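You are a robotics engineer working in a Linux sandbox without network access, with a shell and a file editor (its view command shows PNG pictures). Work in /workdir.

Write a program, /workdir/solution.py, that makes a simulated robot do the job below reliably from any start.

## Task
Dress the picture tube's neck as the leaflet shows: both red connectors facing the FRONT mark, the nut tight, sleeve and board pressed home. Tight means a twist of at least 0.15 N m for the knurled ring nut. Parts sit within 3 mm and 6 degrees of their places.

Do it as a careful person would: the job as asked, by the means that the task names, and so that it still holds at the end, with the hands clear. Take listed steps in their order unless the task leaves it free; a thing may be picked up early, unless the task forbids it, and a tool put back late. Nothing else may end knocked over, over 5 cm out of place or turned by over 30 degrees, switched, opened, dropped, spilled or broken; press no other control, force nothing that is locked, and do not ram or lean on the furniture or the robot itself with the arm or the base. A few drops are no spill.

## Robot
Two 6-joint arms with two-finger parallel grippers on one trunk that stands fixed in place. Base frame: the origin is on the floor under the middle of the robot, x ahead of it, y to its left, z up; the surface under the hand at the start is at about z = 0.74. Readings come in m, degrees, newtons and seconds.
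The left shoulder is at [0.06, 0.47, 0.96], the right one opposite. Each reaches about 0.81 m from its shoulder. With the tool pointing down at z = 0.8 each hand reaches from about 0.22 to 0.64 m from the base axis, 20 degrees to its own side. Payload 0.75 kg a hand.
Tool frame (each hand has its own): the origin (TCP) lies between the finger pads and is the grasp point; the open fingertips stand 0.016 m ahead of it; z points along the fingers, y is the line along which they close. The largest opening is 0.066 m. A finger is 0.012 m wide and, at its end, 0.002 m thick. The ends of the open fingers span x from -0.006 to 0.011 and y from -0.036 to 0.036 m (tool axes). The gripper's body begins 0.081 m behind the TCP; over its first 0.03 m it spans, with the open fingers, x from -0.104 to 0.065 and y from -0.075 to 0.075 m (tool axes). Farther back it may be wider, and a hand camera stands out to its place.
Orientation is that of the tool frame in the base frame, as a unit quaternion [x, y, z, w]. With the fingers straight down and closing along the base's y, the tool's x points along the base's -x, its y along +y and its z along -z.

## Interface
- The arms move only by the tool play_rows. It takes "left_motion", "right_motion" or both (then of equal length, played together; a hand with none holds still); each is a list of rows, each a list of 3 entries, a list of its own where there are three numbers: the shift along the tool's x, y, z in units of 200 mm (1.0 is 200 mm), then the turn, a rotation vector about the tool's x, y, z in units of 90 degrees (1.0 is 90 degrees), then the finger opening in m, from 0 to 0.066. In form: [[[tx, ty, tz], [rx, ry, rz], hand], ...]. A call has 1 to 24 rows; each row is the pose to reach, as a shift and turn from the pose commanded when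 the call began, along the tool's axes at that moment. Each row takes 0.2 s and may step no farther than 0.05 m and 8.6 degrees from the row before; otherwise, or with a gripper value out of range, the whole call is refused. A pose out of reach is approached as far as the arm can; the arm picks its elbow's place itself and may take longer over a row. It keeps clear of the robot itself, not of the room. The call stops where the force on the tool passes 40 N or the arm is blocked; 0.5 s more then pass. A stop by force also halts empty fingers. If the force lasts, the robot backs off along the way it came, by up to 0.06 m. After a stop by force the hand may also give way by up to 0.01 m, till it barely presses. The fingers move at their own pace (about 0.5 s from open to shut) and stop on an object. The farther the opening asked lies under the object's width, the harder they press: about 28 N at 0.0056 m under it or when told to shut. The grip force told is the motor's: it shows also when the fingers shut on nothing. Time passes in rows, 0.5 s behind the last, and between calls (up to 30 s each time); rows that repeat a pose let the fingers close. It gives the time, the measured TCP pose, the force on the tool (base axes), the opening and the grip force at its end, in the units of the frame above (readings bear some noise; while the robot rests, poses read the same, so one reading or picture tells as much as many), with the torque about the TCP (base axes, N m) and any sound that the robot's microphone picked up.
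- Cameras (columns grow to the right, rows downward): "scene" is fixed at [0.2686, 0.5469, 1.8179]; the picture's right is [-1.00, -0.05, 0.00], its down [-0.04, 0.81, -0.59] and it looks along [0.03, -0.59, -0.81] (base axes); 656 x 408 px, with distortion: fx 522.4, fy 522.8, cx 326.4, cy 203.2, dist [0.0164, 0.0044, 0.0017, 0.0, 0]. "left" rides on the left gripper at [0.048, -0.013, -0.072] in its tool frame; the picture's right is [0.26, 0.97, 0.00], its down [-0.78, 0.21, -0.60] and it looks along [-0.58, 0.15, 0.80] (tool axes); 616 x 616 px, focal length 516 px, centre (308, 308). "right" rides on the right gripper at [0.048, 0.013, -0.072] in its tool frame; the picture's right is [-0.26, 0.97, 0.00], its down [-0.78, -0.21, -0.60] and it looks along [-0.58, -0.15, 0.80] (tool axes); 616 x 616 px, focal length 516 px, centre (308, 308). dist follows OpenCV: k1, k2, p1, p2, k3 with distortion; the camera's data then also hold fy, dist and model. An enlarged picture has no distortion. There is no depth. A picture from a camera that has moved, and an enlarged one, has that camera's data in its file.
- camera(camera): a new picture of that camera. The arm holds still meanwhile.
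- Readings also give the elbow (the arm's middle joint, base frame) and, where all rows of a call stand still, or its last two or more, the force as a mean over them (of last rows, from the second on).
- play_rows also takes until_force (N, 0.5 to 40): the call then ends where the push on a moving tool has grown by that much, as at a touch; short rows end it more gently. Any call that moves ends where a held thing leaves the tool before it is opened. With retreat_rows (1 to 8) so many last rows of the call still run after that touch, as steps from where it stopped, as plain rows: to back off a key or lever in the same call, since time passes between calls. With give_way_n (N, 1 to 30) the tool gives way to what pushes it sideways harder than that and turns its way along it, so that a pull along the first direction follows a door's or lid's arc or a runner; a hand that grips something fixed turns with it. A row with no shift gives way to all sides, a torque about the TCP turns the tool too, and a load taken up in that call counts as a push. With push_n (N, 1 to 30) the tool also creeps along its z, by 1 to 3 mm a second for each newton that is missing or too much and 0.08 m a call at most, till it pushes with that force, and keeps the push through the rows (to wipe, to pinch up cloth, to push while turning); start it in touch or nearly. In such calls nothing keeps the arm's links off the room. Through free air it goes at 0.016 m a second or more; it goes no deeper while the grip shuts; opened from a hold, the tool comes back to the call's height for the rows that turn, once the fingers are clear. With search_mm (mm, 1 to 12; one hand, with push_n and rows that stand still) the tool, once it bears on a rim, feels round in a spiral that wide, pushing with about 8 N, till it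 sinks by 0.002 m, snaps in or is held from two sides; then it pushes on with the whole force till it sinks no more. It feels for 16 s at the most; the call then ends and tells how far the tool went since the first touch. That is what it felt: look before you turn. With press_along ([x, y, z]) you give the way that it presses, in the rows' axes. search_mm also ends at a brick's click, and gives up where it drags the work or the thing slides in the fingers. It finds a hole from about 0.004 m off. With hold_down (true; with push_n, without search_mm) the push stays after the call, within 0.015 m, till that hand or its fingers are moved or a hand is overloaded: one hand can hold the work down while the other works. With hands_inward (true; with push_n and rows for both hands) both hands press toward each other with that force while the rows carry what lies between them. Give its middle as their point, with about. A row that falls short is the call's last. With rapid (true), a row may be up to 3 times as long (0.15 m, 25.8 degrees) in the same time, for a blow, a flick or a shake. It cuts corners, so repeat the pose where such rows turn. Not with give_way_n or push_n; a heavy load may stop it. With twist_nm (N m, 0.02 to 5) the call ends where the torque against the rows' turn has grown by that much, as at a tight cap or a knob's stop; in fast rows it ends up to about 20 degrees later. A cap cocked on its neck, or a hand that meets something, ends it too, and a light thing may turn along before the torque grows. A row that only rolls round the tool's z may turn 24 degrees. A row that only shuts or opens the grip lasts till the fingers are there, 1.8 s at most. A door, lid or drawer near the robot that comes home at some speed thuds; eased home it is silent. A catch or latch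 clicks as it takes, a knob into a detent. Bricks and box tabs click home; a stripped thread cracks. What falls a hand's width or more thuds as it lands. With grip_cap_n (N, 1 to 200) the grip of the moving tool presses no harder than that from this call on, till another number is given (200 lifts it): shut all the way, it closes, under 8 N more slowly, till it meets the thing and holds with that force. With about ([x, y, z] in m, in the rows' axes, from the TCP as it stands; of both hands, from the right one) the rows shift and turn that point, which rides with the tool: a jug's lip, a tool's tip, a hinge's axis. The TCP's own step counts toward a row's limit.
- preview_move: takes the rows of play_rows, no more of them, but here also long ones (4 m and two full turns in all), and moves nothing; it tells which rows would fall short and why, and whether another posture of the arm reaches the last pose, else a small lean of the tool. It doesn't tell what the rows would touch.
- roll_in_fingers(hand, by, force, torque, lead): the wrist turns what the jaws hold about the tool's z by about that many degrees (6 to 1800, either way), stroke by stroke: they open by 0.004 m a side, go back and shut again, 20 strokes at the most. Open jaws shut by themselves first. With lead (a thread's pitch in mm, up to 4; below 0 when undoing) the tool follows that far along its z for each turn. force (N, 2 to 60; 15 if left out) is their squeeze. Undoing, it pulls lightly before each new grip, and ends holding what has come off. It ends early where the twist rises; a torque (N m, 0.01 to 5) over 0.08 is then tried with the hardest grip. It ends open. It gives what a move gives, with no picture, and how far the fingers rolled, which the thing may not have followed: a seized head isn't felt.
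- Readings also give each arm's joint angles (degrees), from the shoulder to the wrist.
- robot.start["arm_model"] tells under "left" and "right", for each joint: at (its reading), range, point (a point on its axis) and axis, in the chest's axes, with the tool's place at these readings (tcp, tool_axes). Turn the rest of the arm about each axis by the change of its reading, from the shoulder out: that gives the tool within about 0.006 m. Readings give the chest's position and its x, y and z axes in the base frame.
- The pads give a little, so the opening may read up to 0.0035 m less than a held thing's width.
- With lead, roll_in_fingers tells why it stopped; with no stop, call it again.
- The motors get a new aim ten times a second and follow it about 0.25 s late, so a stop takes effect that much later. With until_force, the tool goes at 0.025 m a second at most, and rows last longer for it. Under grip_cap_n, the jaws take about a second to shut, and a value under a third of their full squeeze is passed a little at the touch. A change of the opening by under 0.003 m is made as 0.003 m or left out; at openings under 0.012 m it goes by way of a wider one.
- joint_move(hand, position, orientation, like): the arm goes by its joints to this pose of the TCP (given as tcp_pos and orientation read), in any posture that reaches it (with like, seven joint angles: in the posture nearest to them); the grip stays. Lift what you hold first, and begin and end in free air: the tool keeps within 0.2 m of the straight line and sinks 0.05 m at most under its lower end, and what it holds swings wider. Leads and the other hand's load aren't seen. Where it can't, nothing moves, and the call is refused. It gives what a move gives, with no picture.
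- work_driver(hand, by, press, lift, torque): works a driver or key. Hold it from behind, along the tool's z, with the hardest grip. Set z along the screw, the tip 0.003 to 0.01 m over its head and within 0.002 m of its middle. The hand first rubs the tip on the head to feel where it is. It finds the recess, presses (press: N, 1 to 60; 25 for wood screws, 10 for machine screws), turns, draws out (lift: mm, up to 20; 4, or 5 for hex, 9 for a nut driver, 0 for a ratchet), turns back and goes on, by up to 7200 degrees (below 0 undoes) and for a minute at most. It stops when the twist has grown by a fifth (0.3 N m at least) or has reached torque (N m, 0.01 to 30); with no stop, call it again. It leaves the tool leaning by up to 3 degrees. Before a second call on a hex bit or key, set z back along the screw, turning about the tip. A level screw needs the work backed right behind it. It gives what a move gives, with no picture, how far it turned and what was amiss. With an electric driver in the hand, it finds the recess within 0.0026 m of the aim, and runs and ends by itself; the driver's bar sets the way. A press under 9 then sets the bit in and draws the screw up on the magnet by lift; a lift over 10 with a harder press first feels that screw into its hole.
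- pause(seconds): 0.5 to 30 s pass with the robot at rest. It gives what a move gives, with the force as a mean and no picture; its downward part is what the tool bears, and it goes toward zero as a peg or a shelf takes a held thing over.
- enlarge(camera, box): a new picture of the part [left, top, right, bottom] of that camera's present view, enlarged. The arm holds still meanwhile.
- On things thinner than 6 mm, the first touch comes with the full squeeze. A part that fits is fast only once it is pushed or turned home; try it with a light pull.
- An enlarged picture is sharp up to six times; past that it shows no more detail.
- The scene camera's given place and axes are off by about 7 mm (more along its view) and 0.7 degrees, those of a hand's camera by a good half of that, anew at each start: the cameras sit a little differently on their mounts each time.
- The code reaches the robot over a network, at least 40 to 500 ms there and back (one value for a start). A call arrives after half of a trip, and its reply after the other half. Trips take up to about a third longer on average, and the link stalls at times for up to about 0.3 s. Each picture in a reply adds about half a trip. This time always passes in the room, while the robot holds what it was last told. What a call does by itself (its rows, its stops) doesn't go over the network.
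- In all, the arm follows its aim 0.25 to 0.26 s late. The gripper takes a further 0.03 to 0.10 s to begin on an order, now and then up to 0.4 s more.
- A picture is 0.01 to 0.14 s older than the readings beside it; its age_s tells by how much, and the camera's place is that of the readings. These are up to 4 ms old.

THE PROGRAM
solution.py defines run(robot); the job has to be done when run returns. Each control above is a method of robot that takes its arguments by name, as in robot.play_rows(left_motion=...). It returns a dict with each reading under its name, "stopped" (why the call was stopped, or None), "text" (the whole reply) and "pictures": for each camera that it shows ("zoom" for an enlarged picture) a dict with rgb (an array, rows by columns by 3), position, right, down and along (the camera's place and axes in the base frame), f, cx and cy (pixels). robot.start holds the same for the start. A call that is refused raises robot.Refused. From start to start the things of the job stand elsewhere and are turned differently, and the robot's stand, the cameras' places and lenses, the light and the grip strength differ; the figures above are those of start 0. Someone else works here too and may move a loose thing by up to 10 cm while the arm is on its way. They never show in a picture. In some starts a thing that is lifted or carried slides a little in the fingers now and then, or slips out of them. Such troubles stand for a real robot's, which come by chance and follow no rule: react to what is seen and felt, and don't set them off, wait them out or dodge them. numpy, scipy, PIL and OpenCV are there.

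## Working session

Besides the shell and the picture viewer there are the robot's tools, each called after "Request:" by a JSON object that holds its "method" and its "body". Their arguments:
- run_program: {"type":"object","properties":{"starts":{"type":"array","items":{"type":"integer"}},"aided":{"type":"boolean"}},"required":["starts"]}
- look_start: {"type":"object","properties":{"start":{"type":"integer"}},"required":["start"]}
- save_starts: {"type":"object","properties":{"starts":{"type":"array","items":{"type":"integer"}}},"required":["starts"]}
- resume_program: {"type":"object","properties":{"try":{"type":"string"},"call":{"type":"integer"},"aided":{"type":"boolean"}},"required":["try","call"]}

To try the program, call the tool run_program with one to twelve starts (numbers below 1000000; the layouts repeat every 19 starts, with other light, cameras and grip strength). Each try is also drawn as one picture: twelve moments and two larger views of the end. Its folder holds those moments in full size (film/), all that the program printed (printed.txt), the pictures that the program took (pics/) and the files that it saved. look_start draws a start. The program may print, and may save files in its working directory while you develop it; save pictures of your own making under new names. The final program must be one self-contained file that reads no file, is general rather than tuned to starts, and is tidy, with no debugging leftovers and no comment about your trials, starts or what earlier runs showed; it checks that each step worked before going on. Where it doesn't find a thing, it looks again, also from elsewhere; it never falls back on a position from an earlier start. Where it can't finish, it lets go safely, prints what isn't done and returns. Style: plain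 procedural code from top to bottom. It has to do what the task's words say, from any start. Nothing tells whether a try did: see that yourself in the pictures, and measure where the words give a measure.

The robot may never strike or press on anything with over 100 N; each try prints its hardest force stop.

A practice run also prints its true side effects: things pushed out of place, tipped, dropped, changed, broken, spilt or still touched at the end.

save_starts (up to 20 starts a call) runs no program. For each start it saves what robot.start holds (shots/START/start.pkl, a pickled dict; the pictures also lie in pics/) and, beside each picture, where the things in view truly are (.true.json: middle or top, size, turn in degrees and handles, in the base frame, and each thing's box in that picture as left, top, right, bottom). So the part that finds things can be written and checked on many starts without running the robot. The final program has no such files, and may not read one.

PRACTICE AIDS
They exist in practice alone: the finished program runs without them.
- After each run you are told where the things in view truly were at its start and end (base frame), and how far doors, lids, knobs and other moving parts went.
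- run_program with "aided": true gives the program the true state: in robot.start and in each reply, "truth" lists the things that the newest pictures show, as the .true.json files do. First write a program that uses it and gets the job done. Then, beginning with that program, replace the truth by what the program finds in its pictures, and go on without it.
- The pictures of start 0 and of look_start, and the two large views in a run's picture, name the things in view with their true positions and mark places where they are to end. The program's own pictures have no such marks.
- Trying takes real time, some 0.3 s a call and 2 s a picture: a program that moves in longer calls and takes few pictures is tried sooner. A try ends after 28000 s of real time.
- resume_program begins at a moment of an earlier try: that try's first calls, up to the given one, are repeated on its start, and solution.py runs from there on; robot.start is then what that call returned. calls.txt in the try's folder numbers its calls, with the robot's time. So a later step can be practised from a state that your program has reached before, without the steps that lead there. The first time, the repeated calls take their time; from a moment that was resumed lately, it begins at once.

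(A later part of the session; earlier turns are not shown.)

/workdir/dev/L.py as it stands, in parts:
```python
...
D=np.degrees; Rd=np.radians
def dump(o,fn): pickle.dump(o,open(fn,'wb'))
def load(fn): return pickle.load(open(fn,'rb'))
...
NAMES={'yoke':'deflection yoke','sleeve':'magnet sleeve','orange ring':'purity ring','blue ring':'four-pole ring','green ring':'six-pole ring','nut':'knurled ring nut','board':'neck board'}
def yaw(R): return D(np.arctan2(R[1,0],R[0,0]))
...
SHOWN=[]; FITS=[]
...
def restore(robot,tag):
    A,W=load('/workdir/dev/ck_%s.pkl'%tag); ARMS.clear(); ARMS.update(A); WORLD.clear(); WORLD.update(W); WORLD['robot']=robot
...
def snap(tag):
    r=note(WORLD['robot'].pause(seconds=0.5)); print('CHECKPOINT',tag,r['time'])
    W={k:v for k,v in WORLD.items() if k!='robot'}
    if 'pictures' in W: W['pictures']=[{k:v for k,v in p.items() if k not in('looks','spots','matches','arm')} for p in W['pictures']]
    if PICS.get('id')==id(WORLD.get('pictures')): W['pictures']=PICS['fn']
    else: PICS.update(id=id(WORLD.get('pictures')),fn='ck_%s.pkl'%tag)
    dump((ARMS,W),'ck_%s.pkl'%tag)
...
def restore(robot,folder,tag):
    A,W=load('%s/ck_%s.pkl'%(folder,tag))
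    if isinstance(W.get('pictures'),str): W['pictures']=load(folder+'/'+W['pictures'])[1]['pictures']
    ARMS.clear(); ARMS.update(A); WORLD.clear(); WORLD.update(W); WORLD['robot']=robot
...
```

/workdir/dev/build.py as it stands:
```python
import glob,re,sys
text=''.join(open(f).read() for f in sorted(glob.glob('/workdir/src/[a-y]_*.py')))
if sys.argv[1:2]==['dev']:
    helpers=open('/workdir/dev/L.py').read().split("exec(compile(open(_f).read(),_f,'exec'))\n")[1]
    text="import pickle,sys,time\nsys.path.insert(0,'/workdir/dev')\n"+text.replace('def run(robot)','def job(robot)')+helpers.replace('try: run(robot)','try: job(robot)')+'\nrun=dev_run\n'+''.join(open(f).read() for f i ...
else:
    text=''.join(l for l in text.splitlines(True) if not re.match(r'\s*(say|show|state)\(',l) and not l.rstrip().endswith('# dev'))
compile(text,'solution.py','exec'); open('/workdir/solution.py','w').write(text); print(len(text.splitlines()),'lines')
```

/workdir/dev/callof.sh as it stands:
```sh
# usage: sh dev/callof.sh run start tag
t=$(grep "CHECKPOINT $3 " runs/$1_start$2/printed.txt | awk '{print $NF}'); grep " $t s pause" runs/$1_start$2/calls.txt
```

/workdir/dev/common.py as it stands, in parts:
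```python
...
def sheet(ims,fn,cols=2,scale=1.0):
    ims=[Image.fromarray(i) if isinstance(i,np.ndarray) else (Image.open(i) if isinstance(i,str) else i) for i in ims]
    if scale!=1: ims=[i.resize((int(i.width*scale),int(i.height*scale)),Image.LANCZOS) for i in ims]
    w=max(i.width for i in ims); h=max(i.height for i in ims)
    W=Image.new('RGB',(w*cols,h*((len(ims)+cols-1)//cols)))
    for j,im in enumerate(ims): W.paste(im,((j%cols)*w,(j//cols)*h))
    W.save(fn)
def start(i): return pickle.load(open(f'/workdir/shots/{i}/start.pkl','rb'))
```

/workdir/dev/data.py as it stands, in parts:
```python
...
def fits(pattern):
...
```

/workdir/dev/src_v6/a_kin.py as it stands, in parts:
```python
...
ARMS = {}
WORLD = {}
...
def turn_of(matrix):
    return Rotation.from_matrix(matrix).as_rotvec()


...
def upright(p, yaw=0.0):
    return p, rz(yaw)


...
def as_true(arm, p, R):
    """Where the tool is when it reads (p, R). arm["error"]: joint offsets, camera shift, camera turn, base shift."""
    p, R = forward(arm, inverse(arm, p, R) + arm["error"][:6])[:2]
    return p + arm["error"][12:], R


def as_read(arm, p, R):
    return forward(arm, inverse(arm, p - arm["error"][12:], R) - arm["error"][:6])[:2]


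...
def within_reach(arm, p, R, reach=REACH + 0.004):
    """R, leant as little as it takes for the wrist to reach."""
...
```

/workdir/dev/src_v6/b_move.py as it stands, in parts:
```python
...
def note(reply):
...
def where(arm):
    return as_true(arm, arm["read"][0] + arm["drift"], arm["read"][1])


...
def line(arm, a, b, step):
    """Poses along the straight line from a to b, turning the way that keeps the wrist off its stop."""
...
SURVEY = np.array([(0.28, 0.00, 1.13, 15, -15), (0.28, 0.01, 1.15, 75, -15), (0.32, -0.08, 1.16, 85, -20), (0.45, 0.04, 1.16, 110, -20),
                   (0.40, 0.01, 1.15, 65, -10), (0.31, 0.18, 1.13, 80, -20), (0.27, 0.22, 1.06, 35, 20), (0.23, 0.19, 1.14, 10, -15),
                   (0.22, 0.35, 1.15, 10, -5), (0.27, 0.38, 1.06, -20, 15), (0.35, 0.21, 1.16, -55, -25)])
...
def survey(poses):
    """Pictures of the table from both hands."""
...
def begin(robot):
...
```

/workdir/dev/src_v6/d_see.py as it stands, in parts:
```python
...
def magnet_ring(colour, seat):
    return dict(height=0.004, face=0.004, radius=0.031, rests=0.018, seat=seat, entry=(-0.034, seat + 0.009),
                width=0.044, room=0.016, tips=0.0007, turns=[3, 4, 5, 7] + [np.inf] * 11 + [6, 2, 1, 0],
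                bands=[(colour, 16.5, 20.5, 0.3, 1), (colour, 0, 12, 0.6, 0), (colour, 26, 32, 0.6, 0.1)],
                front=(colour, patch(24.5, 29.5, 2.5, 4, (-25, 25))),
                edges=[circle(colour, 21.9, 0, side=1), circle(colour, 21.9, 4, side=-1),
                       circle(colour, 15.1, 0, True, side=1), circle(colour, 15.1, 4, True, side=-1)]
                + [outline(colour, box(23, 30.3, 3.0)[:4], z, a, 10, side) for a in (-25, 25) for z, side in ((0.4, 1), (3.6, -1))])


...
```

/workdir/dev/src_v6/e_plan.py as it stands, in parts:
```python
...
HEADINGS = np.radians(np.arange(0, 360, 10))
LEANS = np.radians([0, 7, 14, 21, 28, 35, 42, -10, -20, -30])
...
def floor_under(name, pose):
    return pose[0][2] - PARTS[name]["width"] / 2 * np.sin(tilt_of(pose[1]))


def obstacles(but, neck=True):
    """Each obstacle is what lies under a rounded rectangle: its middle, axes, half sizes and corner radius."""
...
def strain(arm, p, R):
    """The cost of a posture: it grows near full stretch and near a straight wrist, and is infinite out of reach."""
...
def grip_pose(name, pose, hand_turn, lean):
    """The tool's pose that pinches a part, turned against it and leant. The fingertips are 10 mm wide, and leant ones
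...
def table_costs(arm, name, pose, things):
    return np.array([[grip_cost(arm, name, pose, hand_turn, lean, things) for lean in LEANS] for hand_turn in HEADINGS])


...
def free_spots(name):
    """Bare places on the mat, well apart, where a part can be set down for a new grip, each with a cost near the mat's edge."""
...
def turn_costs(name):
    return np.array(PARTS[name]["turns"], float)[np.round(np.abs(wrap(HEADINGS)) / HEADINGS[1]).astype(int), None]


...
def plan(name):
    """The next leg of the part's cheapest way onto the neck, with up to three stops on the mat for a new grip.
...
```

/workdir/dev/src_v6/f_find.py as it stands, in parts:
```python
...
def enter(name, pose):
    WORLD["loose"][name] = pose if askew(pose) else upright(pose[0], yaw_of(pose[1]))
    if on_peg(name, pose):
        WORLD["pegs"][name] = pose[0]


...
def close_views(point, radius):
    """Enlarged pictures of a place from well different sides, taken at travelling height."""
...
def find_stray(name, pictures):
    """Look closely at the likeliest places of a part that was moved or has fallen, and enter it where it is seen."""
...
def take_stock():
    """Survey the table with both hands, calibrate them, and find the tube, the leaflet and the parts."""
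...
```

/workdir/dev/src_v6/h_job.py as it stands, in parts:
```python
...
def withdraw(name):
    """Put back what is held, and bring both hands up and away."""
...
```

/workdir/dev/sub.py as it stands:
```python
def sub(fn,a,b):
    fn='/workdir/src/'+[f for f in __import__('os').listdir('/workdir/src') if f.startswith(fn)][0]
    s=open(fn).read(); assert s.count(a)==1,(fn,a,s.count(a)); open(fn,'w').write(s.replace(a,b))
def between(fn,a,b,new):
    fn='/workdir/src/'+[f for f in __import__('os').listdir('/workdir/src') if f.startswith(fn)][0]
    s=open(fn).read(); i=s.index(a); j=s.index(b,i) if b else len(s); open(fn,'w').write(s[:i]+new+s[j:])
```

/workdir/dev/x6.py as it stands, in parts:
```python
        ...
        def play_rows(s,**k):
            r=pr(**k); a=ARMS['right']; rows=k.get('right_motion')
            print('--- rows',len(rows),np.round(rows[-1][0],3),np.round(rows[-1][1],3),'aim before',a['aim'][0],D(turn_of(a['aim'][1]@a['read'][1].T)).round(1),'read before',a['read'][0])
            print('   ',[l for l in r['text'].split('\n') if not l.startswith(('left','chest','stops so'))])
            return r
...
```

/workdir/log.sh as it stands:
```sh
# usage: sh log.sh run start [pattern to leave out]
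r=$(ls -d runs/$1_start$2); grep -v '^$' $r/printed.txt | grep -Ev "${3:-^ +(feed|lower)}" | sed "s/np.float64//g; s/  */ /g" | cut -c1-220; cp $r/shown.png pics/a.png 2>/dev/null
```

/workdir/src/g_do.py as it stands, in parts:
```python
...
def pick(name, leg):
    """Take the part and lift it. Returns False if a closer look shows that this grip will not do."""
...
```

```bash
cd /workdir && python3 - <<'EOF'
import pickle,glob,numpy as np
s=pickle.load(open(sorted(glob.glob('shots/*/start.pkl'))[0],'rb'))
for h in ('right',):
    m=s['arm_model'][h]
    for k,v in m.items(): print(k,v)
EOF
ls runs/047_start104/pics | grep zoom.png | sort -n | tail -60 | head -20 | tr '\n' ' '; ls dev | tr '\n' ' '
```

```text
at [38.5, -1.09, 0.0, 83.5, 0.01, 98.41, 38.34]
range [[-175.0, 175.0], [-104.0, 70.0], [0.0, 0.0], [2.0, 178.0], [-175.0, 175.0], [-105.0, 126.0], [-175.0, 175.0]]
point [[0.06, -0.47, -0.048], [0.06, -0.47, 0.0], [0.06, -0.47, 0.0], [0.1021, -0.4365, 0.3011], [0.2573, -0.3131, 0.3275], [0.3348, -0.2514, 0.3407], [0.3337, -0.2523, 0.236]]
axis [[0.0, 0.0, 1.0], [-0.6225, 0.7826, 0.0], [0.0, 0.0, 0.0], [-0.6225, 0.7826, 0.0], [0.7757, 0.6171, 0.1321], [-0.6225, 0.7826, 0.0002], [-0.0113, -0.0088, -0.9999]]
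slides [False, False, False, False, False, False, False]
tcp [0.3327, -0.2531, 0.141]
tool_axes [[-0.9999, -0.002, 0.0105], [-0.0021, 1.0, -0.0088], [-0.0105, -0.0088, -0.9999]]
778_zoom.png 780_zoom.png 783_zoom.png 786_zoom.png 836_zoom.png 839_zoom.png 843_zoom.png 845_zoom.png 848_zoom.png 850_zoom.png 852_zoom.png 854_zoom.png 857_zoom.png 859_zoom.png 862_zoom.png 865_zoom.png 916_zoom.png 918_zoom.png 920_zoom.png 923_zoom.png L.py __pycache__ build.py callof.sh ck_board.pkl ck_nut.pkl clean_v6.py common.py core0.py data.py e1.py e2.py ev.py exp.py explib.py held.pkl kin.py meas.py mot0.py neck.pkl rows0.pkl rows1.pkl sab.py sfm.py src_v1 src_v2 src_v3 src_v4 src_v5 src_v6 sub.py sum.py t1.py t10.py t2.py t3.py t4.py t5.py t6.py t7.py t8.py t9.py u1.py u10.py u11.py u12.py u2.py u3.py u4.py u5.py u6.py u7.py u8.py u9.py v1.py v2.py v3.py v4.py v5.py v6.py w19.pkl w20.pkl w21.pkl w22.pkl w23.pkl w24.pkl w26.pkl w27.pkl w28.pkl w29.pkl w30.pkl w31.pkl w32.pkl w33.pkl w34.pkl w35.pkl w36.pkl x1.py x2.py x3.py x4.py x5.py x6.py y1.py y2.py z1.py z10.py z11.py z12.py z13.py z14.py z15.py z16.py z17.py z2.py z3.py z4.py z5.py z6.py z7.py z8.py z9.py 
```

```bash
cd /workdir && for s in 42 44 89; do echo == $s; sh log.sh 046 $s 'settle|feed|lower|found' | tail -7; done; echo == 85; sh log.sh 046 85 'settle|feed|lower|found|CHECKP' | sed -n '/leg green/,$p' | head -50; python3 - <<'EOF'
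import sys; sys.path.insert(0,'/workdir/dev')
import common, cv2, numpy as np
print(open('/workdir/dev/common.py').read()[:1500])
fs=[f'/workdir/runs/047_start104/pics/{n}_zoom.png' for n in (836,839,843,845,916,918,920,923)]
ims=[cv2.resize(cv2.imread(f)[...,::-1],(460,460),interpolation=cv2.INTER_AREA) for f in fs]
common.sheet(ims,'/workdir/pics/a.png',4,1)
EOF
```

```text
== 42
#41 held blue ring [ 4.9 -0.1 14.1] moved [-0. 0. 0.] [0. 0. 0.] sure 0.75 open 42.2
Looking again: TEST DROP from 0.06.
TROUBLE ['dress', 'fetch', 'pick', 'pick', 'm']
CHECKPOINT trouble2 770.9
TRUTH blue ring [0.53, -0.218, 0.759] -120.0 tilt 26
#42stray blue ring [ 0.529 -0.221 0.758] votes 6.8 [ 0.5314 -0.2193 0.7569] tilt 26 agree 0.56
Stopped, because there is no free way to take the blue ring to the neck. Not done: blue ring, green ring, nut, board.
== 44
#49 held green ring [ 2.6 0.2 15.3] moved [-0. -0. -0.] [-0. -0. 0.] sure 0.78 open 42.0
Looking again: TEST DROP from 0.08.
TROUBLE ['dress', 'fetch', 'pick', 'pick', 'm']
CHECKPOINT trouble2 818.3
TRUTH green ring [0.568, -0.269, 0.76] -93.0 tilt 28
#50stray green ring [ 0.573 -0.273 0.76 ] votes 4.2 [ 0.5741 -0.271 0.7616] tilt 28 agree 0.55
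Stopped, because there is no free way to take the green ring to the neck. Not done: green ring, nut, board.
== 89
#36 held blue ring [ 2.5 0.1 14. ] moved [ 0. 0. -0.] [-0. -0. -0.] sure 0.86 open 42.8
Looking again: TEST DROP from 0.08.
TROUBLE ['dress', 'fetch', 'pick', 'pick', 'm']
CHECKPOINT trouble3 741.0
TRUTH blue ring [0.387, -0.314, 0.742] 167.0 tilt 0
#37stray blue ring [ 0.385 -0.317 0.738] votes 7.8 [ 0.3857 -0.3175 0.7376] tilt 0 agree 0.64
Stopped, because there is no free way to take the blue ring to the neck. Not done: blue ring, green ring, nut, board.
== 85
leg green ring right lean 0 turn 180 cost 0 None
#50 inspect green ring [ 1.6 -0. 2.3] -1.0 agree 0.60
#51 inspect green ring [0.7 0.1 1.1] 4.8 agree 0.55
Looking again: the green ring is not in the fingers.
TROUBLE ['dress', 'fetch', 'pick', 'pick', 'close_on', 'inspect_held']
TRUTH green ring [0.416, -0.363, 0.76] -89.0 tilt 29
#52stray green ring [ 0.417 -0.367 0.748] votes 4.8 [ 0.4169 -0.3674 0.7568] tilt 29 agree 0.44
leg green ring right lean 0 turn 210 cost 55 [ 0.52 -0.32 0.7392]
#53 inspect green ring [-0.2 -0.2 -0.3] -0.2 agree 0.59
#54 inspect green ring [-0.6 -0.4 -0.3] -0.5 agree 0.67
Looking again: the right hand has met something.
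TRUTH green ring [0.418, -0.363, 0.76] -90.0 tilt 29
#55stray green ring [ 0.417 -0.367 0.757] votes 5.8 [ 0.4186 -0.3674 0.7566] tilt 28 agree 0.45
leg green ring right lean 0 turn 210 cost 54 [ 0.52 -0.32 0.7392]
#56 inspect green ring [-0. -0.1 -0.4] 0.1 agree 0.64
#57 inspect green ring [ 0.2 -0.2 -0.3] -0.9 agree 0.72
Looking again: the right hand has met something.
TRUTH green ring [0.418, -0.362, 0.76] -90.0 tilt 29
#58stray green ring [ 0.419 -0.365 0.757] votes 4.7 [ 0.4198 -0.3659 0.7569] tilt 29 agree 0.51
leg green ring right lean 0 turn 210 cost 54 [ 0.52 -0.32 0.7392]
#59 inspect green ring [ 0.2 -0.1 -0.4] 0.2 agree 0.62
#60 inspect green ring [ 0.2 -0. -0.5] -0.7 agree 0.69
Looking again: the right hand has met something.
TRUTH green ring [0.423, -0.361, 0.76] -91.0 tilt 29
#61stray green ring [ 0.423 -0.365 0.757] votes 6.0 [ 0.4233 -0.3653 0.7576] tilt 28 agree 0.32
leg green ring right lean 0 turn 210 cost 53 [ 0.52 -0.32 0.7392]
#62 inspect green ring [ 0.1 -0.2 -1.1] -1.8 agree 0.59
#63 inspect green ring [ 0.6 -0. -0.5] -0.7 agree 0.71
Looking again: the right hand has met something.
TRUTH green ring [0.429, -0.359, 0.76] -91.0 tilt 29
#64stray green ring [ 0.433 -0.363 0.748] votes 4.8 [ 0.4309 -0.3633 0.7567] tilt 29 agree 0.38
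Stopped, because there is no free way to take the green ring to the neck. Not done: green ring, nut, board.
import json, pickle, numpy as np, cv2
from PIL import Image
def load_pic(base):
    d=json.load(open(base+'.json'))
    for k in ('position','right','down','along'): d[k]=np.array(d[k],float)
    d['rgb']=np.array(Image.open(base+'.png').convert('RGB'))
    return d
def camR(p):
    R=np.stack([p['right'],p['down'],p['along']],1); u,_,v=np.linalg.svd(R); return u@v
def K(p): return np.array([[p['f'],0,p['cx']],[0,p.get('fy',p['f']),p['cy']],[0,0,1.]])
def ray(p,uv):
    uv=np.array(uv,float).reshape(-1,1,2)
    n=cv2.undistortPoints(uv,K(p),np.array(p.get('dist',[0]*5),float)).reshape(-1,2)
    d=np.c_[n,np.ones(len(n))]@camR(p).T
    return d
def onplane(p,uv,z):
    d=ray(p,uv); t=(z-p['position'][2])/d[:,2]
    return p['position']+d*t[:,None]
def proj(p,X):
    X=np.array(X,float).reshape(-1,3); c=(X-p['position'])@camR(p)
    return cv2.projectPoints(c,np.zeros(3),np.zeros(3),K(p),np.array(p.get('dist',[0]*5),float))[0].reshape(-1,2)
def sheet(ims,fn,cols=2,scale=1.0):
    ims=[Image.fromarray(i) if isinstance(i,np.ndarray) else (Image.open(i) if isinstance(i,str) else i) for i in ims]
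    if scale!=1: ims=[i.resize((int(i.width*scale),int(i.height*scale)),Image.LANCZOS) for i in ims]
    w=max(i.width for i in ims); h=max(i.height for i in ims)
    W=Image.new('RGB',(w*cols,h*((len(ims)+cols-1)//cols)))
    for j,im in enumerate(ims): W.paste(im,((j%cols)*w,(j//cols)*h))
    W.save(fn)
def start(i): return pickle.load(open(f'/workdir/shots/{i}/start.pkl','rb'))
```

View /workdir/pics/a.png

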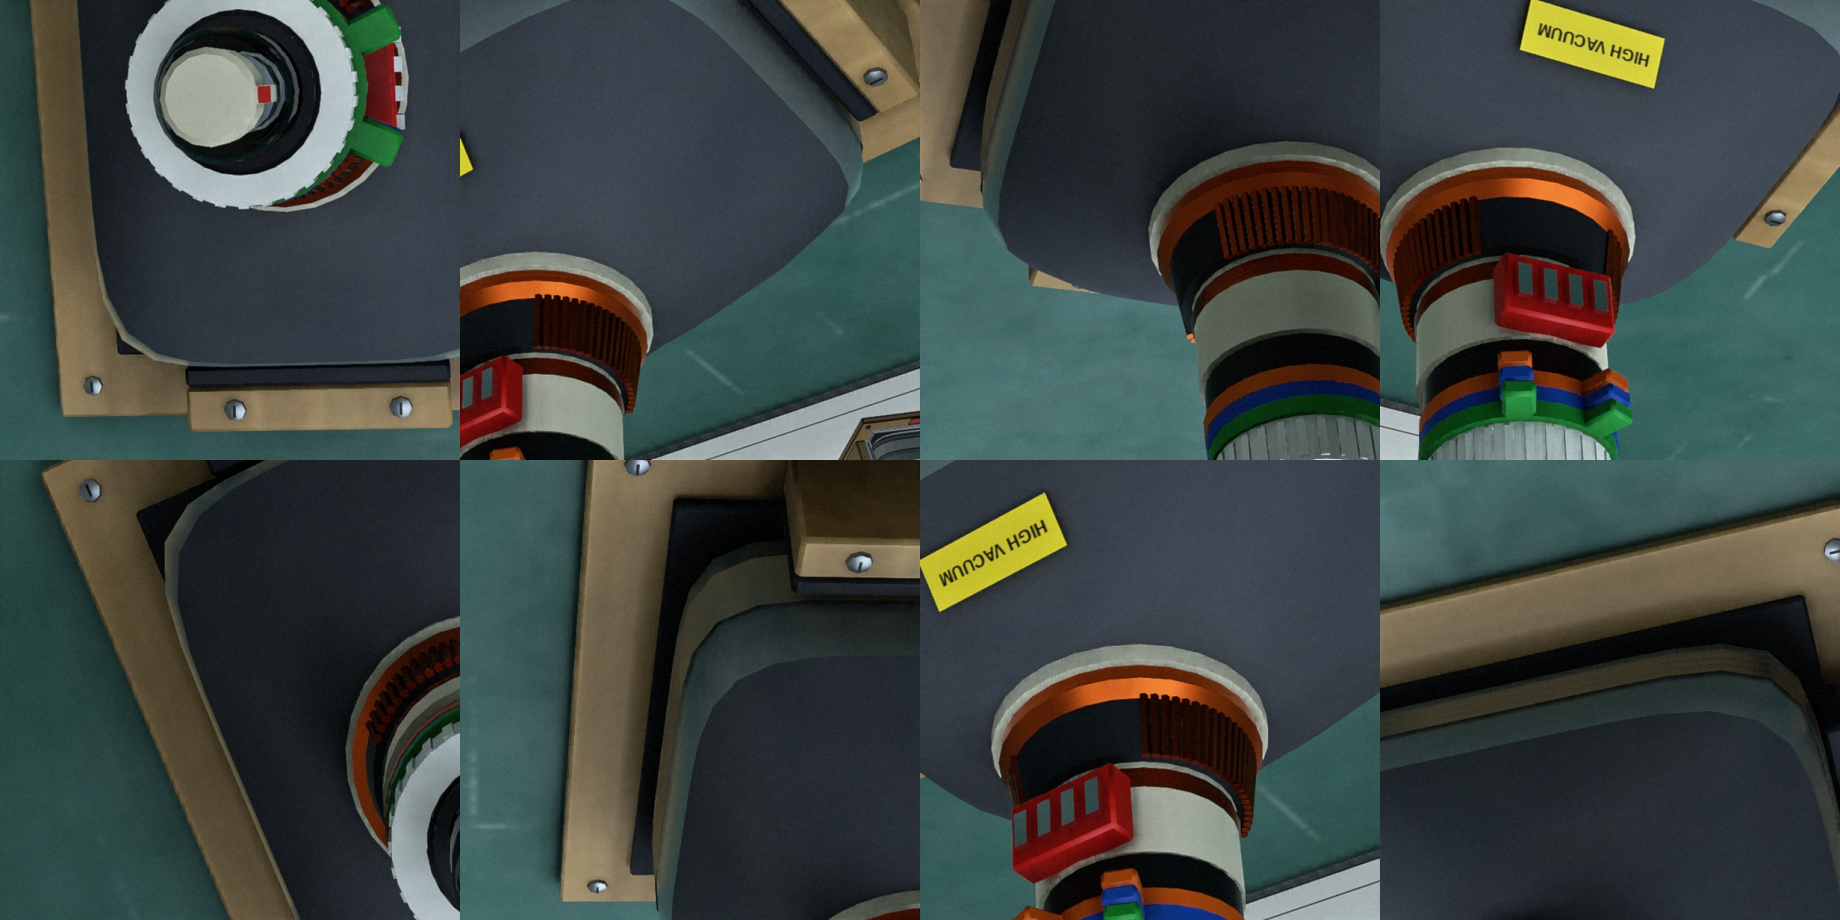

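```bash
cd /workdir && cat > dev/x2.py <<'EOF'
def job(robot):
    restore(robot,'/workdir/runs/040_start49','trouble%d'%TR)
    for a in ARMS.values(): a['load']=None
    withdraw('board')
    pics=survey(SURVEY); dump([{k:v for k,v in p.items() if k!='arm'} for p in pics],'survey.pkl')
    v=close_views(np.array([0.398,-0.067,0.766]),0.045); dump([{k:v for k,v in p.items() if k!='arm'} for p in v],'views.pkl')
    SHOWN.extend(p['rgb'] for p in v); sheet(SHOWN,'v.png',4,0.8); SHOWN.clear()
TR=1
EOF
grep -n -E 'TRUTH|CHECKPOINT trouble' runs/040_start49/printed.txt | head -5; sh dev/callof.sh 040 49 trouble1; python3 dev/build.py dev dev/x2.py; cat dev/v2.py
```

```text
285:CHECKPOINT trouble1 1100.2
286:TRUTH board [0.398, -0.067, 0.754] 7.0 tilt 180
292:CHECKPOINT trouble2 1280.1
293:TRUTH board [0.398, -0.067, 0.754] 7.0 tilt 180
300:CHECKPOINT trouble3 1470.1
651 1100.2 s pause
1591 lines
import sys; sys.path.insert(0,'/workdir/dev')
from L import *
import glob
for fn in sorted(glob.glob('/workdir/dev/w??.pkl')):
    if len(sys.argv)>1 and fn[-6:-4] not in sys.argv[1:]: continue
    ARMS.clear(); WORLD.clear(); load_world(fn); t0=time.time(); WORLD['done']=[]; balance(WORLD['pictures'])
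    cap=WORLD['tube'][0]
    for a in ARMS.values(): a['knows_neck']=norm((cap-a['shoulder'])[:2])<0.66
    out=[]
    for name in PARTS:
        legs=[]
        if __import__('os').environ.get('ONLY','') not in name: del WORLD['loose'][name]; WORLD['done'].append(name); continue
        try:
            for k in range(5):
                leg=plan(name); legs.append('%s%.0f/%.0f(%.0f)'%(leg['arm']['name'][0],D(leg['lean']),D(leg['turn']),leg['cost']))
                if leg['spot'] is None: break
                WORLD['loose'][name]=(leg['spot'],rz(leg['heading']-leg['turn']))
        except RuntimeError as e: legs.append('FAIL')
        del WORLD['loose'][name]; WORLD['done'].append(name)
        out.append(name[:3]+':'+'>'.join(legs))
    print(fn[-6:-4],*['%.2f'%norm((cap-a['shoulder'])[:2]) for a in ARMS.values()],' '.join(out),'%.0fs'%(time.time()-t0),flush=True)
```

Request:
{"method": "resume_program", "body": {"try": "040_start49", "call": 651, "aided": true}}

```text
start 49: the program ran to its end; ended at 1211 s after 62 calls; force stops 0; side effects: none; picture: runs/048_start49/film.png
truly, at the start (base frame, m): deflection yoke middle [0.505, 0.081, 0.763], turned 83.0 degrees; purity ring middle [0.551, -0.428, 0.76], turned -69.0 degrees; four-pole ring middle [0.538, -0.294, 0.76], turned -104.0 degrees; six-pole ring middle [0.544, -0.361, 0.76], turned -79.0 degrees; magnet sleeve middle [0.545, 0.245, 0.756], turned -61.0 degrees; knurled ring nut middle [0.523, -0.206, 0.745], turned 29.0 degrees; neck board middle [0.366, 0.072, 0.754], turned -131.0 degrees
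truly, at the end (base frame, m): deflection yoke middle [0.509, -0.059, 0.856], turned -90.0 degrees; purity ring middle [0.505, -0.06, 0.891], turned -91.0 degrees; four-pole ring middle [0.505, -0.06, 0.895], turned -89.0 degrees; six-pole ring middle [0.505, -0.06, 0.899], turned -89.0 degrees; magnet sleeve middle [0.508, -0.06, 0.896], turned -54.0 degrees; knurled ring nut middle [0.508, -0.06, 0.907], turned -31.0 degrees; neck board middle [0.398, -0.067, 0.754], turned 7.0 degrees
```

View /workdir/runs/048_start49/v.png

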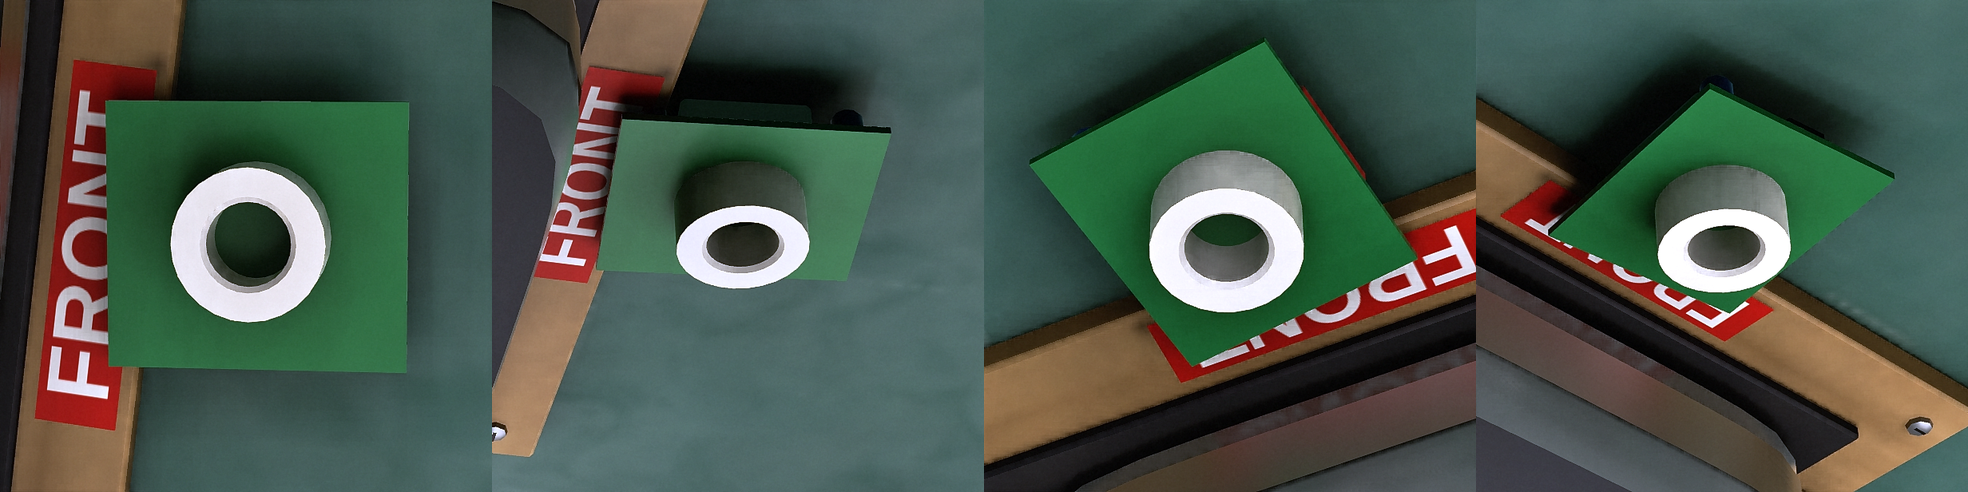

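```bash
cd /workdir && cat > dev/m1.py <<'EOF'
import sys; sys.path.insert(0,'/workdir/dev')
from L import *
import L
def ld(folder,tag):
    A,W=load('%s/ck_%s.pkl'%(folder,tag))
    if isinstance(W.get('pictures'),str): W['pictures']=load(folder+'/'+W['pictures'])[1]['pictures']
    ARMS.clear(); ARMS.update(A); WORLD.clear(); WORLD.update(W)
if __name__=='__main__':
  for s,tag,name in ((42,'trouble2','blue ring'),(44,'trouble2','green ring'),(89,'trouble3','blue ring'),(85,'trouble3','green ring')):
    f='/workdir/runs/046_start%d'%s; ld(f,tag); F=load(f+'/fits.pkl')
    pose=[x for x in F if x[0]==name and x[1]['by']=='find_stray'][-1 if s!=85 else 0][2]
    enter(name,pose); pose=WORLD['loose'][name]; things=obstacles(name)
    print(s,pose[0],'yaw',yaw(pose[1]),'axis',pose[1][:,2],'floor',floor_under(name,pose)-WORLD['table'],{k:v.round(3) for k,v in WORLD['pegs'].items()})
    for arm in ARMS.values():
        c=table_costs(arm,name,pose,things); reach=np.array([[strain(arm,*grip_pose(name,pose,t,l)) for l in LEANS] for t in HEADINGS])
        print(arm['name'],'reach',np.isfinite(reach).sum(),'turns',sorted(set((np.where(np.isfinite(reach))[0]*10).tolist())),'\n  free',np.isfinite(c).sum(),sorted(set((np.where(np.isfinite(c))[0]*10).tolist())),'with tabs',np.isfinite(c+turn_costs(name)).sum())
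    print('spots',len(free_spots(name)[0]))
EOF
python3 dev/m1.py
```

```text
42 [ 0.5314 -0.2193  0.7569] yaw 144.57822285442919 axis [-0.3757 -0.2343  0.8966] floor 0.007156119918435122 {'orange ring': array([ 0.503, -0.331,  0.758]), 'blue ring': array([ 0.549, -0.207,  0.758]), 'green ring': array([ 0.527, -0.269,  0.758])}
right reach 260 turns [0, 10, 20, 30, 40, 50, 80, 90, 100, 110, 120, 130, 140, 150, 160, 170, 180, 190, 200, 210, 220, 230, 240, 250, 260, 270, 280, 290, 300, 310, 320, 330, 340, 350] 
  free 68 [80, 90, 100, 110, 120, 250, 260, 270, 280, 290, 300] with tabs 0
left reach 0 turns [] 
  free 0 [] with tabs 0
spots 19
44 [ 0.5741 -0.271   0.7616] yaw 176.9985715478413 axis [-0.0415 -0.4675  0.883 ] floor 0.008944477482785262 {'orange ring': array([ 0.573, -0.317,  0.76 ]), 'blue ring': array([ 0.571, -0.185,  0.76 ]), 'green ring': array([ 0.575, -0.249,  0.76 ])}
right reach 242 turns [0, 10, 40, 50, 60, 70, 80, 90, 100, 110, 120, 130, 140, 150, 160, 170, 180, 190, 200, 210, 220, 230, 240, 250, 260, 270, 280, 290, 300, 310, 320, 330, 340, 350] 
  free 155 [50, 60, 70, 80, 90, 100, 110, 120, 130, 140, 220, 230, 240, 250, 260, 270, 280, 290, 300, 310, 320] with tabs 0
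left reach 0 turns [] 
  free 0 [] with tabs 0
spots 23
89 [ 0.3857 -0.3175  0.7376] yaw 77.13703706111457 axis [0. 0. 1.] floor -0.0002698219205758967 {'orange ring': array([ 0.431, -0.403,  0.756]), 'blue ring': array([ 0.455, -0.273,  0.756]), 'green ring': array([ 0.445, -0.339,  0.756])}
right reach 273 turns [0, 10, 20, 30, 40, 50, 60, 70, 80, 90, 100, 110, 150, 160, 170, 180, 190, 200, 210, 220, 230, 240, 250, 260, 270, 280, 290, 300, 310, 320, 330, 340, 350] 
  free 128 [40, 50, 60, 70, 80, 90, 100, 110, 210, 220, 230, 240, 250, 260, 270, 280, 290, 300, 310, 320] with tabs 1
left reach 0 turns [] 
  free 0 [] with tabs 0
spots 20
85 [ 0.4169 -0.3674  0.7568] yaw -174.70884774725783 axis [-0.1359  0.4604  0.8772] floor 0.007100288619838913 {'orange ring': array([ 0.417, -0.451,  0.757]), 'blue ring': array([ 0.423, -0.319,  0.757]), 'green ring': array([ 0.415, -0.383,  0.757])}
right reach 280 turns [30, 40, 50, 60, 70, 80, 90, 100, 110, 120, 130, 140, 150, 160, 170, 180, 190, 200, 210, 220, 230, 240, 250, 260, 270, 280, 290, 300, 310, 320, 330, 340, 350] 
  free 207 [30, 40, 50, 60, 70, 80, 90, 100, 110, 120, 130, 140, 150, 190, 200, 210, 220, 230, 240, 250, 260, 270, 280, 290, 300, 310, 320, 330] with tabs 19
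left reach 0 turns [] 
  free 0 [] with tabs 0
spots 21
```

```bash
cd /workdir && python3 - <<'EOF'
import sys; sys.path.insert(0,'dev')
from sub import *
sub('d','turns=[3, 4, 5, 7] + [np.inf] * 11 + [6, 2, 1, 0]','turns=[3, 4, 5, 7] + [np.inf] * 5 + [45] + [np.inf] * 5 + [6, 2, 1, 0]')
EOF
cat > dev/x3.py <<'EOF'
def true_of(name):
    for cam in ('scene','left','right'):
        for t in WORLD['robot'].camera(camera=cam).get('truth') or []:
            if t['name']==NAMES[name]: return t
def job(robot):
    global move
    begin(robot); take_stock(); snap('stock'); rng=np.random.default_rng(int(WORLD['tube'][0][0]*1e7)); m0=move
    for name in ('sleeve','board','yoke'):
        for k in range(5):
            def m(arm,*goals,**kw):
                if name in WORLD['loose'] or arm['load'] is None: return m0(arm,*goals,**kw)
                poses,last=[],as_true(arm,*arm['aim'])
                for g in goals: poses+=[as_read(arm,p,within_reach(arm,p,R)) for p,R in line(arm,last,g,0.035)]; last=g
                n=rng.integers(0,len(poses)); p0,R0=arm['aim']; o=arm['opening']+0.004
                rows=[[(R0.T@(p-p0)/0.2).tolist(),(turn_of(R0.T@R)/(np.pi/2)).tolist(),float(arm['grip'] if i<n else o)] for i,(p,R) in enumerate(poses+poses[-1:]*3)]
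                r=note(robot.play_rows(**{arm['name']+'_motion':rows})); arm['aim']=arm['read']; arm['grip']=o; arm['load']=None
                raise LookupError('row %d of %d'%(n,len(poses)))
            move=m
            try:
                leg=plan(name); pick(name,leg); continue
            except LookupError as e: why=str(e)
            except RuntimeError as e: print('DROP none',e); break
            finally: move=m0
            withdraw(name); t=true_of(name); print('DROP',name,'lean %.0f'%D(leg['lean']),why,t and (t['centre'],t['tilt']))
            if not t or t['tilt']>5 or t['centre'][2]<0.7:
                if t and t['centre'][2]>0.7:
                    WORLD['loose'][name]=upright(np.r_[t['centre'][:2],WORLD['table']]); snap('down_'+name)
                    v=close_views(np.array(t['centre']),0.05); dump([{k:v for k,v in p.items() if k!='arm'} for p in v],'views_%s.pkl'%name); sheet([p['rgb'] for p in v],name+'.png',4,0.6)
                break
            WORLD['loose'].pop(name,None); find_stray(name,survey(SURVEY))
            if name not in WORLD['loose']: break
EOF
python3 dev/build.py dev dev/x3.py
```

```text
1614 lines
```

Request:
{"method": "run_program", "body": {"starts": [0,1,2,3,7,8], "aided": true}}

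```text
start 0: the program ran to its end; ended at 1953 s after 996 calls; force stops 0; side effects: wj yoke was dropped, not set down; picture: runs/049_start0/film.png
truly, at the start (base frame, m): deflection yoke middle [0.312, 0.154, 0.763], turned -116.0 degrees; purity ring middle [0.368, -0.575, 0.76], turned -85.0 degrees; four-pole ring middle [0.39, -0.443, 0.76], turned -120.0 degrees; six-pole ring middle [0.379, -0.509, 0.76], turned -95.0 degrees; magnet sleeve middle [0.344, 0.028, 0.756], turned -104.0 degrees; knurled ring nut middle [0.333, -0.36, 0.745], turned 159.0 degrees; neck board middle [0.298, -0.062, 0.754], turned -143.0 degrees; leaflet middle [0.619, -0.295, 0.873], turned -110.0 degrees; peg board middle [0.382, -0.51, 0.752], turned -100.0 degrees
truly, at the end (base frame, m): deflection yoke middle [0.224, -0.075, 0.765], turned 96.0 degrees; purity ring middle [0.368, -0.575, 0.76], turned -85.0 degrees; four-pole ring middle [0.39, -0.443, 0.76], turned -120.0 degrees; six-pole ring middle [0.379, -0.509, 0.76], turned -95.0 degrees; magnet sleeve middle [0.245, -0.126, 0.758], turned 12.0 degrees; knurled ring nut middle [0.333, -0.36, 0.745], turned 159.0 degrees; neck board middle [0.287, -0.088, 0.754], turned -119.0 degrees; peg board middle [0.382, -0.51, 0.752], turned -100.0 degrees

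start 1: the program ran to its end; ended at 1318 s after 684 calls; force stops 0; side effects: none; picture: runs/049_start1/film.png
truly, at the start (base frame, m): deflection yoke middle [0.529, 0.116, 0.763], turned -81.0 degrees; purity ring middle [0.447, -0.392, 0.76], turned -73.0 degrees; four-pole ring middle [0.443, -0.258, 0.76], turned -108.0 degrees; six-pole ring middle [0.445, -0.326, 0.76], turned -83.0 degrees; magnet sleeve middle [0.405, 0.221, 0.756], turned -120.0 degrees; knurled ring nut middle [0.317, -0.191, 0.745], turned 37.0 degrees; neck board middle [0.359, 0.118, 0.754], turned -157.0 degrees
truly, at the end (base frame, m): deflection yoke middle [0.345, 0.15, 0.766], turned 86.0 degrees; purity ring middle [0.447, -0.392, 0.76], turned -73.0 degrees; four-pole ring middle [0.443, -0.258, 0.76], turned -108.0 degrees; six-pole ring middle [0.445, -0.326, 0.76], turned -83.0 degrees; magnet sleeve middle [0.312, 0.258, 0.758], turned -118.0 degrees; knurled ring nut middle [0.317, -0.191, 0.745], turned 37.0 degrees; neck board middle [0.269, 0.163, 0.754], turned 132.0 degrees; peg board middle [0.448, -0.325, 0.752], turned -88.0 degrees

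start 2: the program ran to its end; ended at 2066 s after 1045 calls; force stops 0; side effects: wj yoke was dropped, not set down; picture: runs/049_start2/film.png
truly, at the start (base frame, m): deflection yoke middle [0.529, -0.083, 0.763], turned 114.0 degrees; purity ring middle [0.542, -0.504, 0.76], turned -51.0 degrees; four-pole ring middle [0.487, -0.381, 0.76], turned -86.0 degrees; six-pole ring middle [0.514, -0.443, 0.76], turned -61.0 degrees; magnet sleeve middle [0.441, 0.066, 0.756], turned -76.0 degrees; knurled ring nut middle [0.383, -0.359, 0.745], turned -124.0 degrees; neck board middle [0.355, 0.025, 0.754], turned -116.0 degrees
truly, at the end (base frame, m): deflection yoke middle [0.575, -0.13, 0.763], turned 138.0 degrees; purity ring middle [0.542, -0.504, 0.76], turned -51.0 degrees; four-pole ring middle [0.487, -0.381, 0.76], turned -86.0 degrees; six-pole ring middle [0.514, -0.443, 0.76], turned -61.0 degrees; magnet sleeve middle [0.362, 0.365, 0.756], turned 146.0 degrees; knurled ring nut middle [0.383, -0.359, 0.745], turned -124.0 degrees; neck board middle [0.337, -0.017, 0.754], turned -116.0 degrees; peg board middle [0.517, -0.441, 0.752], turned -66.0 degrees

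start 3: the program ran to its end; ended at 2294 s after 1042 calls; force stops 0; side effects: none; picture: runs/049_start3/film.png
truly, at the start (base frame, m): deflection yoke middle [0.427, 0.082, 0.763], turned -113.0 degrees; purity ring middle [0.489, -0.356, 0.76], turned -70.0 degrees; four-pole ring middle [0.477, -0.223, 0.76], turned -105.0 degrees; six-pole ring middle [0.483, -0.29, 0.76], turned -80.0 degrees; magnet sleeve middle [0.548, 0.209, 0.756], turned -115.0 degrees; knurled ring nut middle [0.394, -0.205, 0.745], turned 6.0 degrees; neck board middle [0.259, 0.154, 0.754], turned 12.0 degrees
truly, at the end (base frame, m): deflection yoke middle [0.537, 0.159, 0.766], turned -148.0 degrees; purity ring middle [0.489, -0.356, 0.76], turned -70.0 degrees; four-pole ring middle [0.477, -0.223, 0.76], turned -105.0 degrees; six-pole ring middle [0.483, -0.29, 0.76], turned -80.0 degrees; magnet sleeve middle [0.548, 0.219, 0.756], turned -98.0 degrees; knurled ring nut middle [0.394, -0.205, 0.745], turned 6.0 degrees; neck board middle [0.222, 0.07, 0.759], turned 42.0 degrees

start 7: the program ran to its end; ended at 265 s after 124 calls; force stops 0; side effects: none; picture: runs/049_start7/film.png
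truly, at the start (base frame, m): deflection yoke middle [0.525, -0.271, 0.763], turned -120.0 degrees; purity ring middle [0.243, -0.494, 0.76], turned -94.0 degrees; four-pole ring middle [0.287, -0.367, 0.76], turned -129.0 degrees; six-pole ring middle [0.265, -0.431, 0.76], turned -104.0 degrees; magnet sleeve middle [0.641, -0.153, 0.756], turned -154.0 degrees; knurled ring nut middle [0.232, -0.221, 0.745], turned 100.0 degrees; neck board middle [0.46, 0.088, 0.754], turned 155.0 degrees; peg board middle [0.268, -0.432, 0.752], turned -109.0 degrees; leaflet middle [0.598, -0.464, 0.873], turned -129.0 degrees
truly, at the end (base frame, m):

start 8: the program ran to its end; ended at 2358 s after 1103 calls; force stops 0; side effects: wj yoke was dropped, not set down; picture: runs/049_start8/film.png
truly, at the start (base frame, m): deflection yoke middle [0.458, 0.033, 0.763], turned 67.0 degrees; purity ring middle [0.521, -0.446, 0.76], turned -69.0 degrees; four-pole ring middle [0.508, -0.313, 0.76], turned -104.0 degrees; six-pole ring middle [0.515, -0.38, 0.76], turned -79.0 degrees; magnet sleeve middle [0.516, 0.136, 0.756], turned -59.0 degrees; knurled ring nut middle [0.289, -0.265, 0.745], turned -4.0 degrees; neck board middle [0.267, -0.015, 0.754], turned -101.0 degrees
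truly, at the end (base frame, m): deflection yoke middle [0.45, 0.408, 0.763], turned 105.0 degrees; purity ring middle [0.521, -0.446, 0.76], turned -69.0 degrees; four-pole ring middle [0.508, -0.313, 0.76], turned -104.0 degrees; six-pole ring middle [0.515, -0.38, 0.76], turned -79.0 degrees; magnet sleeve middle [0.486, 0.179, 0.756], turned -56.0 degrees; knurled ring nut middle [0.289, -0.265, 0.745], turned -4.0 degrees; neck board middle [0.268, -0.02, 0.754], turned -105.0 degrees; peg board middle [0.518, -0.38, 0.752], turned -84.0 degrees
```

```bash
cd /workdir; grep -E 'DROP|CRASH' runs/049_*/printed.txt | sed 's/runs.049_//; s/.printed.txt//' | cut -c1-150
```

```text
start0:DROP sleeve lean 0 row 1 of 7 ([0.348, 0.029, 0.756], 0)
start0:DROP sleeve lean 0 row 4 of 8 ([0.343, 0.021, 0.756], 0)
start0:DROP sleeve lean 0 row 7 of 8 ([0.329, -0.006, 0.756], 0)
start0:DROP sleeve lean 0 row 7 of 8 ([0.324, -0.014, 0.756], 0)
start0:DROP sleeve lean 7 row 4 of 7 ([0.205, -0.076, 0.758], 107)
start0:DROP board lean 0 row 1 of 7 ([0.279, -0.087, 0.754], 0)
start0:DROP board lean 0 row 3 of 7 ([0.28, -0.087, 0.754], 0)
start0:DROP board lean 0 row 0 of 7 ([0.277, -0.086, 0.754], 0)
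start0:DROP board lean 0 row 3 of 7 ([0.278, -0.085, 0.754], 0)
start0:DROP board lean 0 row 6 of 7 ([0.28, -0.085, 0.754], 0)
start0:DROP yoke lean 28 row 3 of 6 ([0.286, 0.038, 0.763], 0)
start0:DROP yoke lean 0 row 4 of 7 ([0.262, 0.015, 0.763], 0)
start0:DROP yoke lean 0 the yoke is not in the fingers ([0.258, 0.019, 0.763], 0)
start0:DROP yoke lean 0 row 5 of 6 ([0.224, -0.075, 0.765], 101)
start1:DROP sleeve lean 28 row 2 of 9 ([0.404, 0.221, 0.756], 0)
start1:DROP sleeve lean 28 row 1 of 9 ([0.403, 0.214, 0.756], 0)
start1:DROP sleeve lean 28 row 2 of 9 ([0.4, 0.217, 0.756], 0)
start1:DROP sleeve lean 28 row 8 of 9 ([0.397, 0.214, 0.756], 0)
start1:DROP sleeve lean 28 row 8 of 9 ([0.312, 0.258, 0.758], 107)
start1:DROP board lean 0 row 2 of 7 ([0.359, 0.118, 0.754], 0)
start1:DROP board lean 0 row 3 of 7 ([0.358, 0.118, 0.754], 0)
start1:DROP board lean 0 row 1 of 7 ([0.331, 0.123, 0.754], 0)
start1:DROP board lean 0 row 2 of 7 ([0.416, 0.156, 0.754], 180)
start1:DROP yoke lean 35 row 6 of 8 ([0.345, 0.15, 0.766], 102)
start2:DROP sleeve lean 21 row 1 of 7 ([0.427, 0.038, 0.756], 0)
start2:DROP sleeve lean 14 the sleeve is not where it was ([0.451, -0.019, 0.756], 0)
start2:DROP sleeve lean 7 row 6 of 8 ([0.498, 0.201, 0.756], 0)
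start2:DROP sleeve lean 0 row 6 of 7 ([0.362, 0.365, 0.756], 180)
start2:DROP board lean 0 row 4 of 8 ([0.354, 0.019, 0.754], 0)
start2:DROP board lean 0 row 4 of 7 ([0.35, 0.011, 0.754], 0)
start2:DROP board lean 0 row 4 of 8 ([0.352, 0.012, 0.754], 0)
start2:DROP board lean 0 row 4 of 8 ([0.353, 0.014, 0.754], 0)
start2:DROP board lean 0 row 7 of 8 ([0.337, -0.017, 0.754], 0)
start2:DROP yoke lean 7 row 1 of 6 ([0.567, -0.089, 0.763], 0)
start2:DROP yoke lean 14 row 5 of 6 ([0.621, -0.126, 0.763], 0)
start2:DROP yoke lean 28 row 0 of 7 ([0.604, -0.123, 0.763], 0)
start2:DROP yoke lean 21 row 1 of 6 ([0.578, -0.127, 0.763], 0)
start2:DROP yoke lean 14 row 4 of 6 ([0.575, -0.13, 0.763], 0)
start3:DROP sleeve lean 28 row 0 of 8 ([0.543, 0.219, 0.756], 0)
start3:DROP sleeve lean 28 row 0 of 8 ([0.569, 0.215, 0.756], 0)
start3:DROP sleeve lean 28 row 4 of 8 ([0.567, 0.216, 0.756], 0)
start3:DROP sleeve lean 28 row 4 of 8 ([0.563, 0.217, 0.756], 0)
start3:DROP sleeve lean 28 row 7 of 8 ([0.548, 0.219, 0.756], 0)
start3:DROP board lean 28 row 6 of 7 ([0.246, 0.12, 0.754], 0)
start3:DROP board lean 0 row 4 of 7 ([0.252, 0.133, 0.754], 0)
start3:DROP board lean 28 row 0 of 7 ([0.252, 0.136, 0.754], 0)
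start3:DROP board lean 28 row 6 of 7 ([0.235, 0.096, 0.754], 0)
start3:DROP board lean 14 row 5 of 8 ([0.222, 0.07, 0.759], 46)
start3:DROP yoke lean 35 row 1 of 7 ([0.382, 0.092, 0.763], 0)
start3:DROP yoke lean 21 row 2 of 6 ([0.364, 0.085, 0.763], 0)
start3:DROP yoke lean 21 row 1 of 7 ([0.389, 0.103, 0.763], 0)
start3:DROP yoke lean 21 row 2 of 6 ([0.537, 0.159, 0.766], 102)
start7:DROP sleeve lean 28 row 2 of 7 None
start7:DROP board lean 35 the board is not where it was None
start7:DROP yoke lean 0 row 5 of 7 None
start8:DROP sleeve lean 0 the sleeve is not where it was ([0.486, 0.178, 0.756], 0)
start8:DROP sleeve lean 7 row 2 of 7 ([0.485, 0.178, 0.756], 0)
start8:DROP sleeve lean 7 row 0 of 8 ([0.485, 0.18, 0.756], 0)
start8:DROP sleeve lean 7 row 6 of 8 ([0.487, 0.179, 0.756], 0)
start8:DROP sleeve lean 7 row 1 of 8 ([0.486, 0.179, 0.756], 0)
start8:DROP board lean 0 row 2 of 6 ([0.268, -0.013, 0.754], 0)
start8:DROP board lean 0 row 2 of 7 ([0.266, -0.014, 0.754], 0)
start8:DROP board lean 0 row 5 of 7 ([0.264, -0.019, 0.754], 0)
start8:DROP board lean 0 row 4 of 7 ([0.266, -0.018, 0.754], 0)
start8:DROP board lean 0 row 4 of 7 ([0.268, -0.02, 0.754], 0)
start8:DROP yoke lean 21 row 0 of 7 ([0.469, 0.046, 0.763], 0)
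start8:DROP yoke lean 21 row 4 of 6 ([0.443, 0.025, 0.763], 0)
start8:DROP yoke lean 21 row 2 of 7 ([0.448, 0.009, 0.763], 0)
start8:DROP yoke lean 14 row 4 of 6 ([0.45, 0.408, 0.763], 0)
```

```bash
cd /workdir && ls runs/049_*/{yoke,sleeve,board}.png 2>/dev/null; python3 - <<'EOF'
import sys,glob; sys.path.insert(0,'/workdir/dev')
import common
fs=sorted(glob.glob('/workdir/runs/049_*/yoke.png'))+sorted(glob.glob('/workdir/runs/049_*/sleeve.png'))+sorted(glob.glob('/workdir/runs/049_*/board.png'))
common.sheet(fs,'/workdir/pics/a.png',2,0.65); print(fs)
EOF
```

```text
runs/049_start0/sleeve.png
runs/049_start0/yoke.png
runs/049_start1/board.png
runs/049_start1/sleeve.png
runs/049_start1/yoke.png
runs/049_start2/sleeve.png
runs/049_start3/board.png
runs/049_start3/yoke.png
['/workdir/runs/049_start0/yoke.png', '/workdir/runs/049_start1/yoke.png', '/workdir/runs/049_start3/yoke.png', '/workdir/runs/049_start0/sleeve.png', '/workdir/runs/049_start1/sleeve.png', '/workdir/runs/049_start2/sleeve.png', '/workdir/runs/049_start1/board.png', '/workdir/runs/049_start3/board.png']
```

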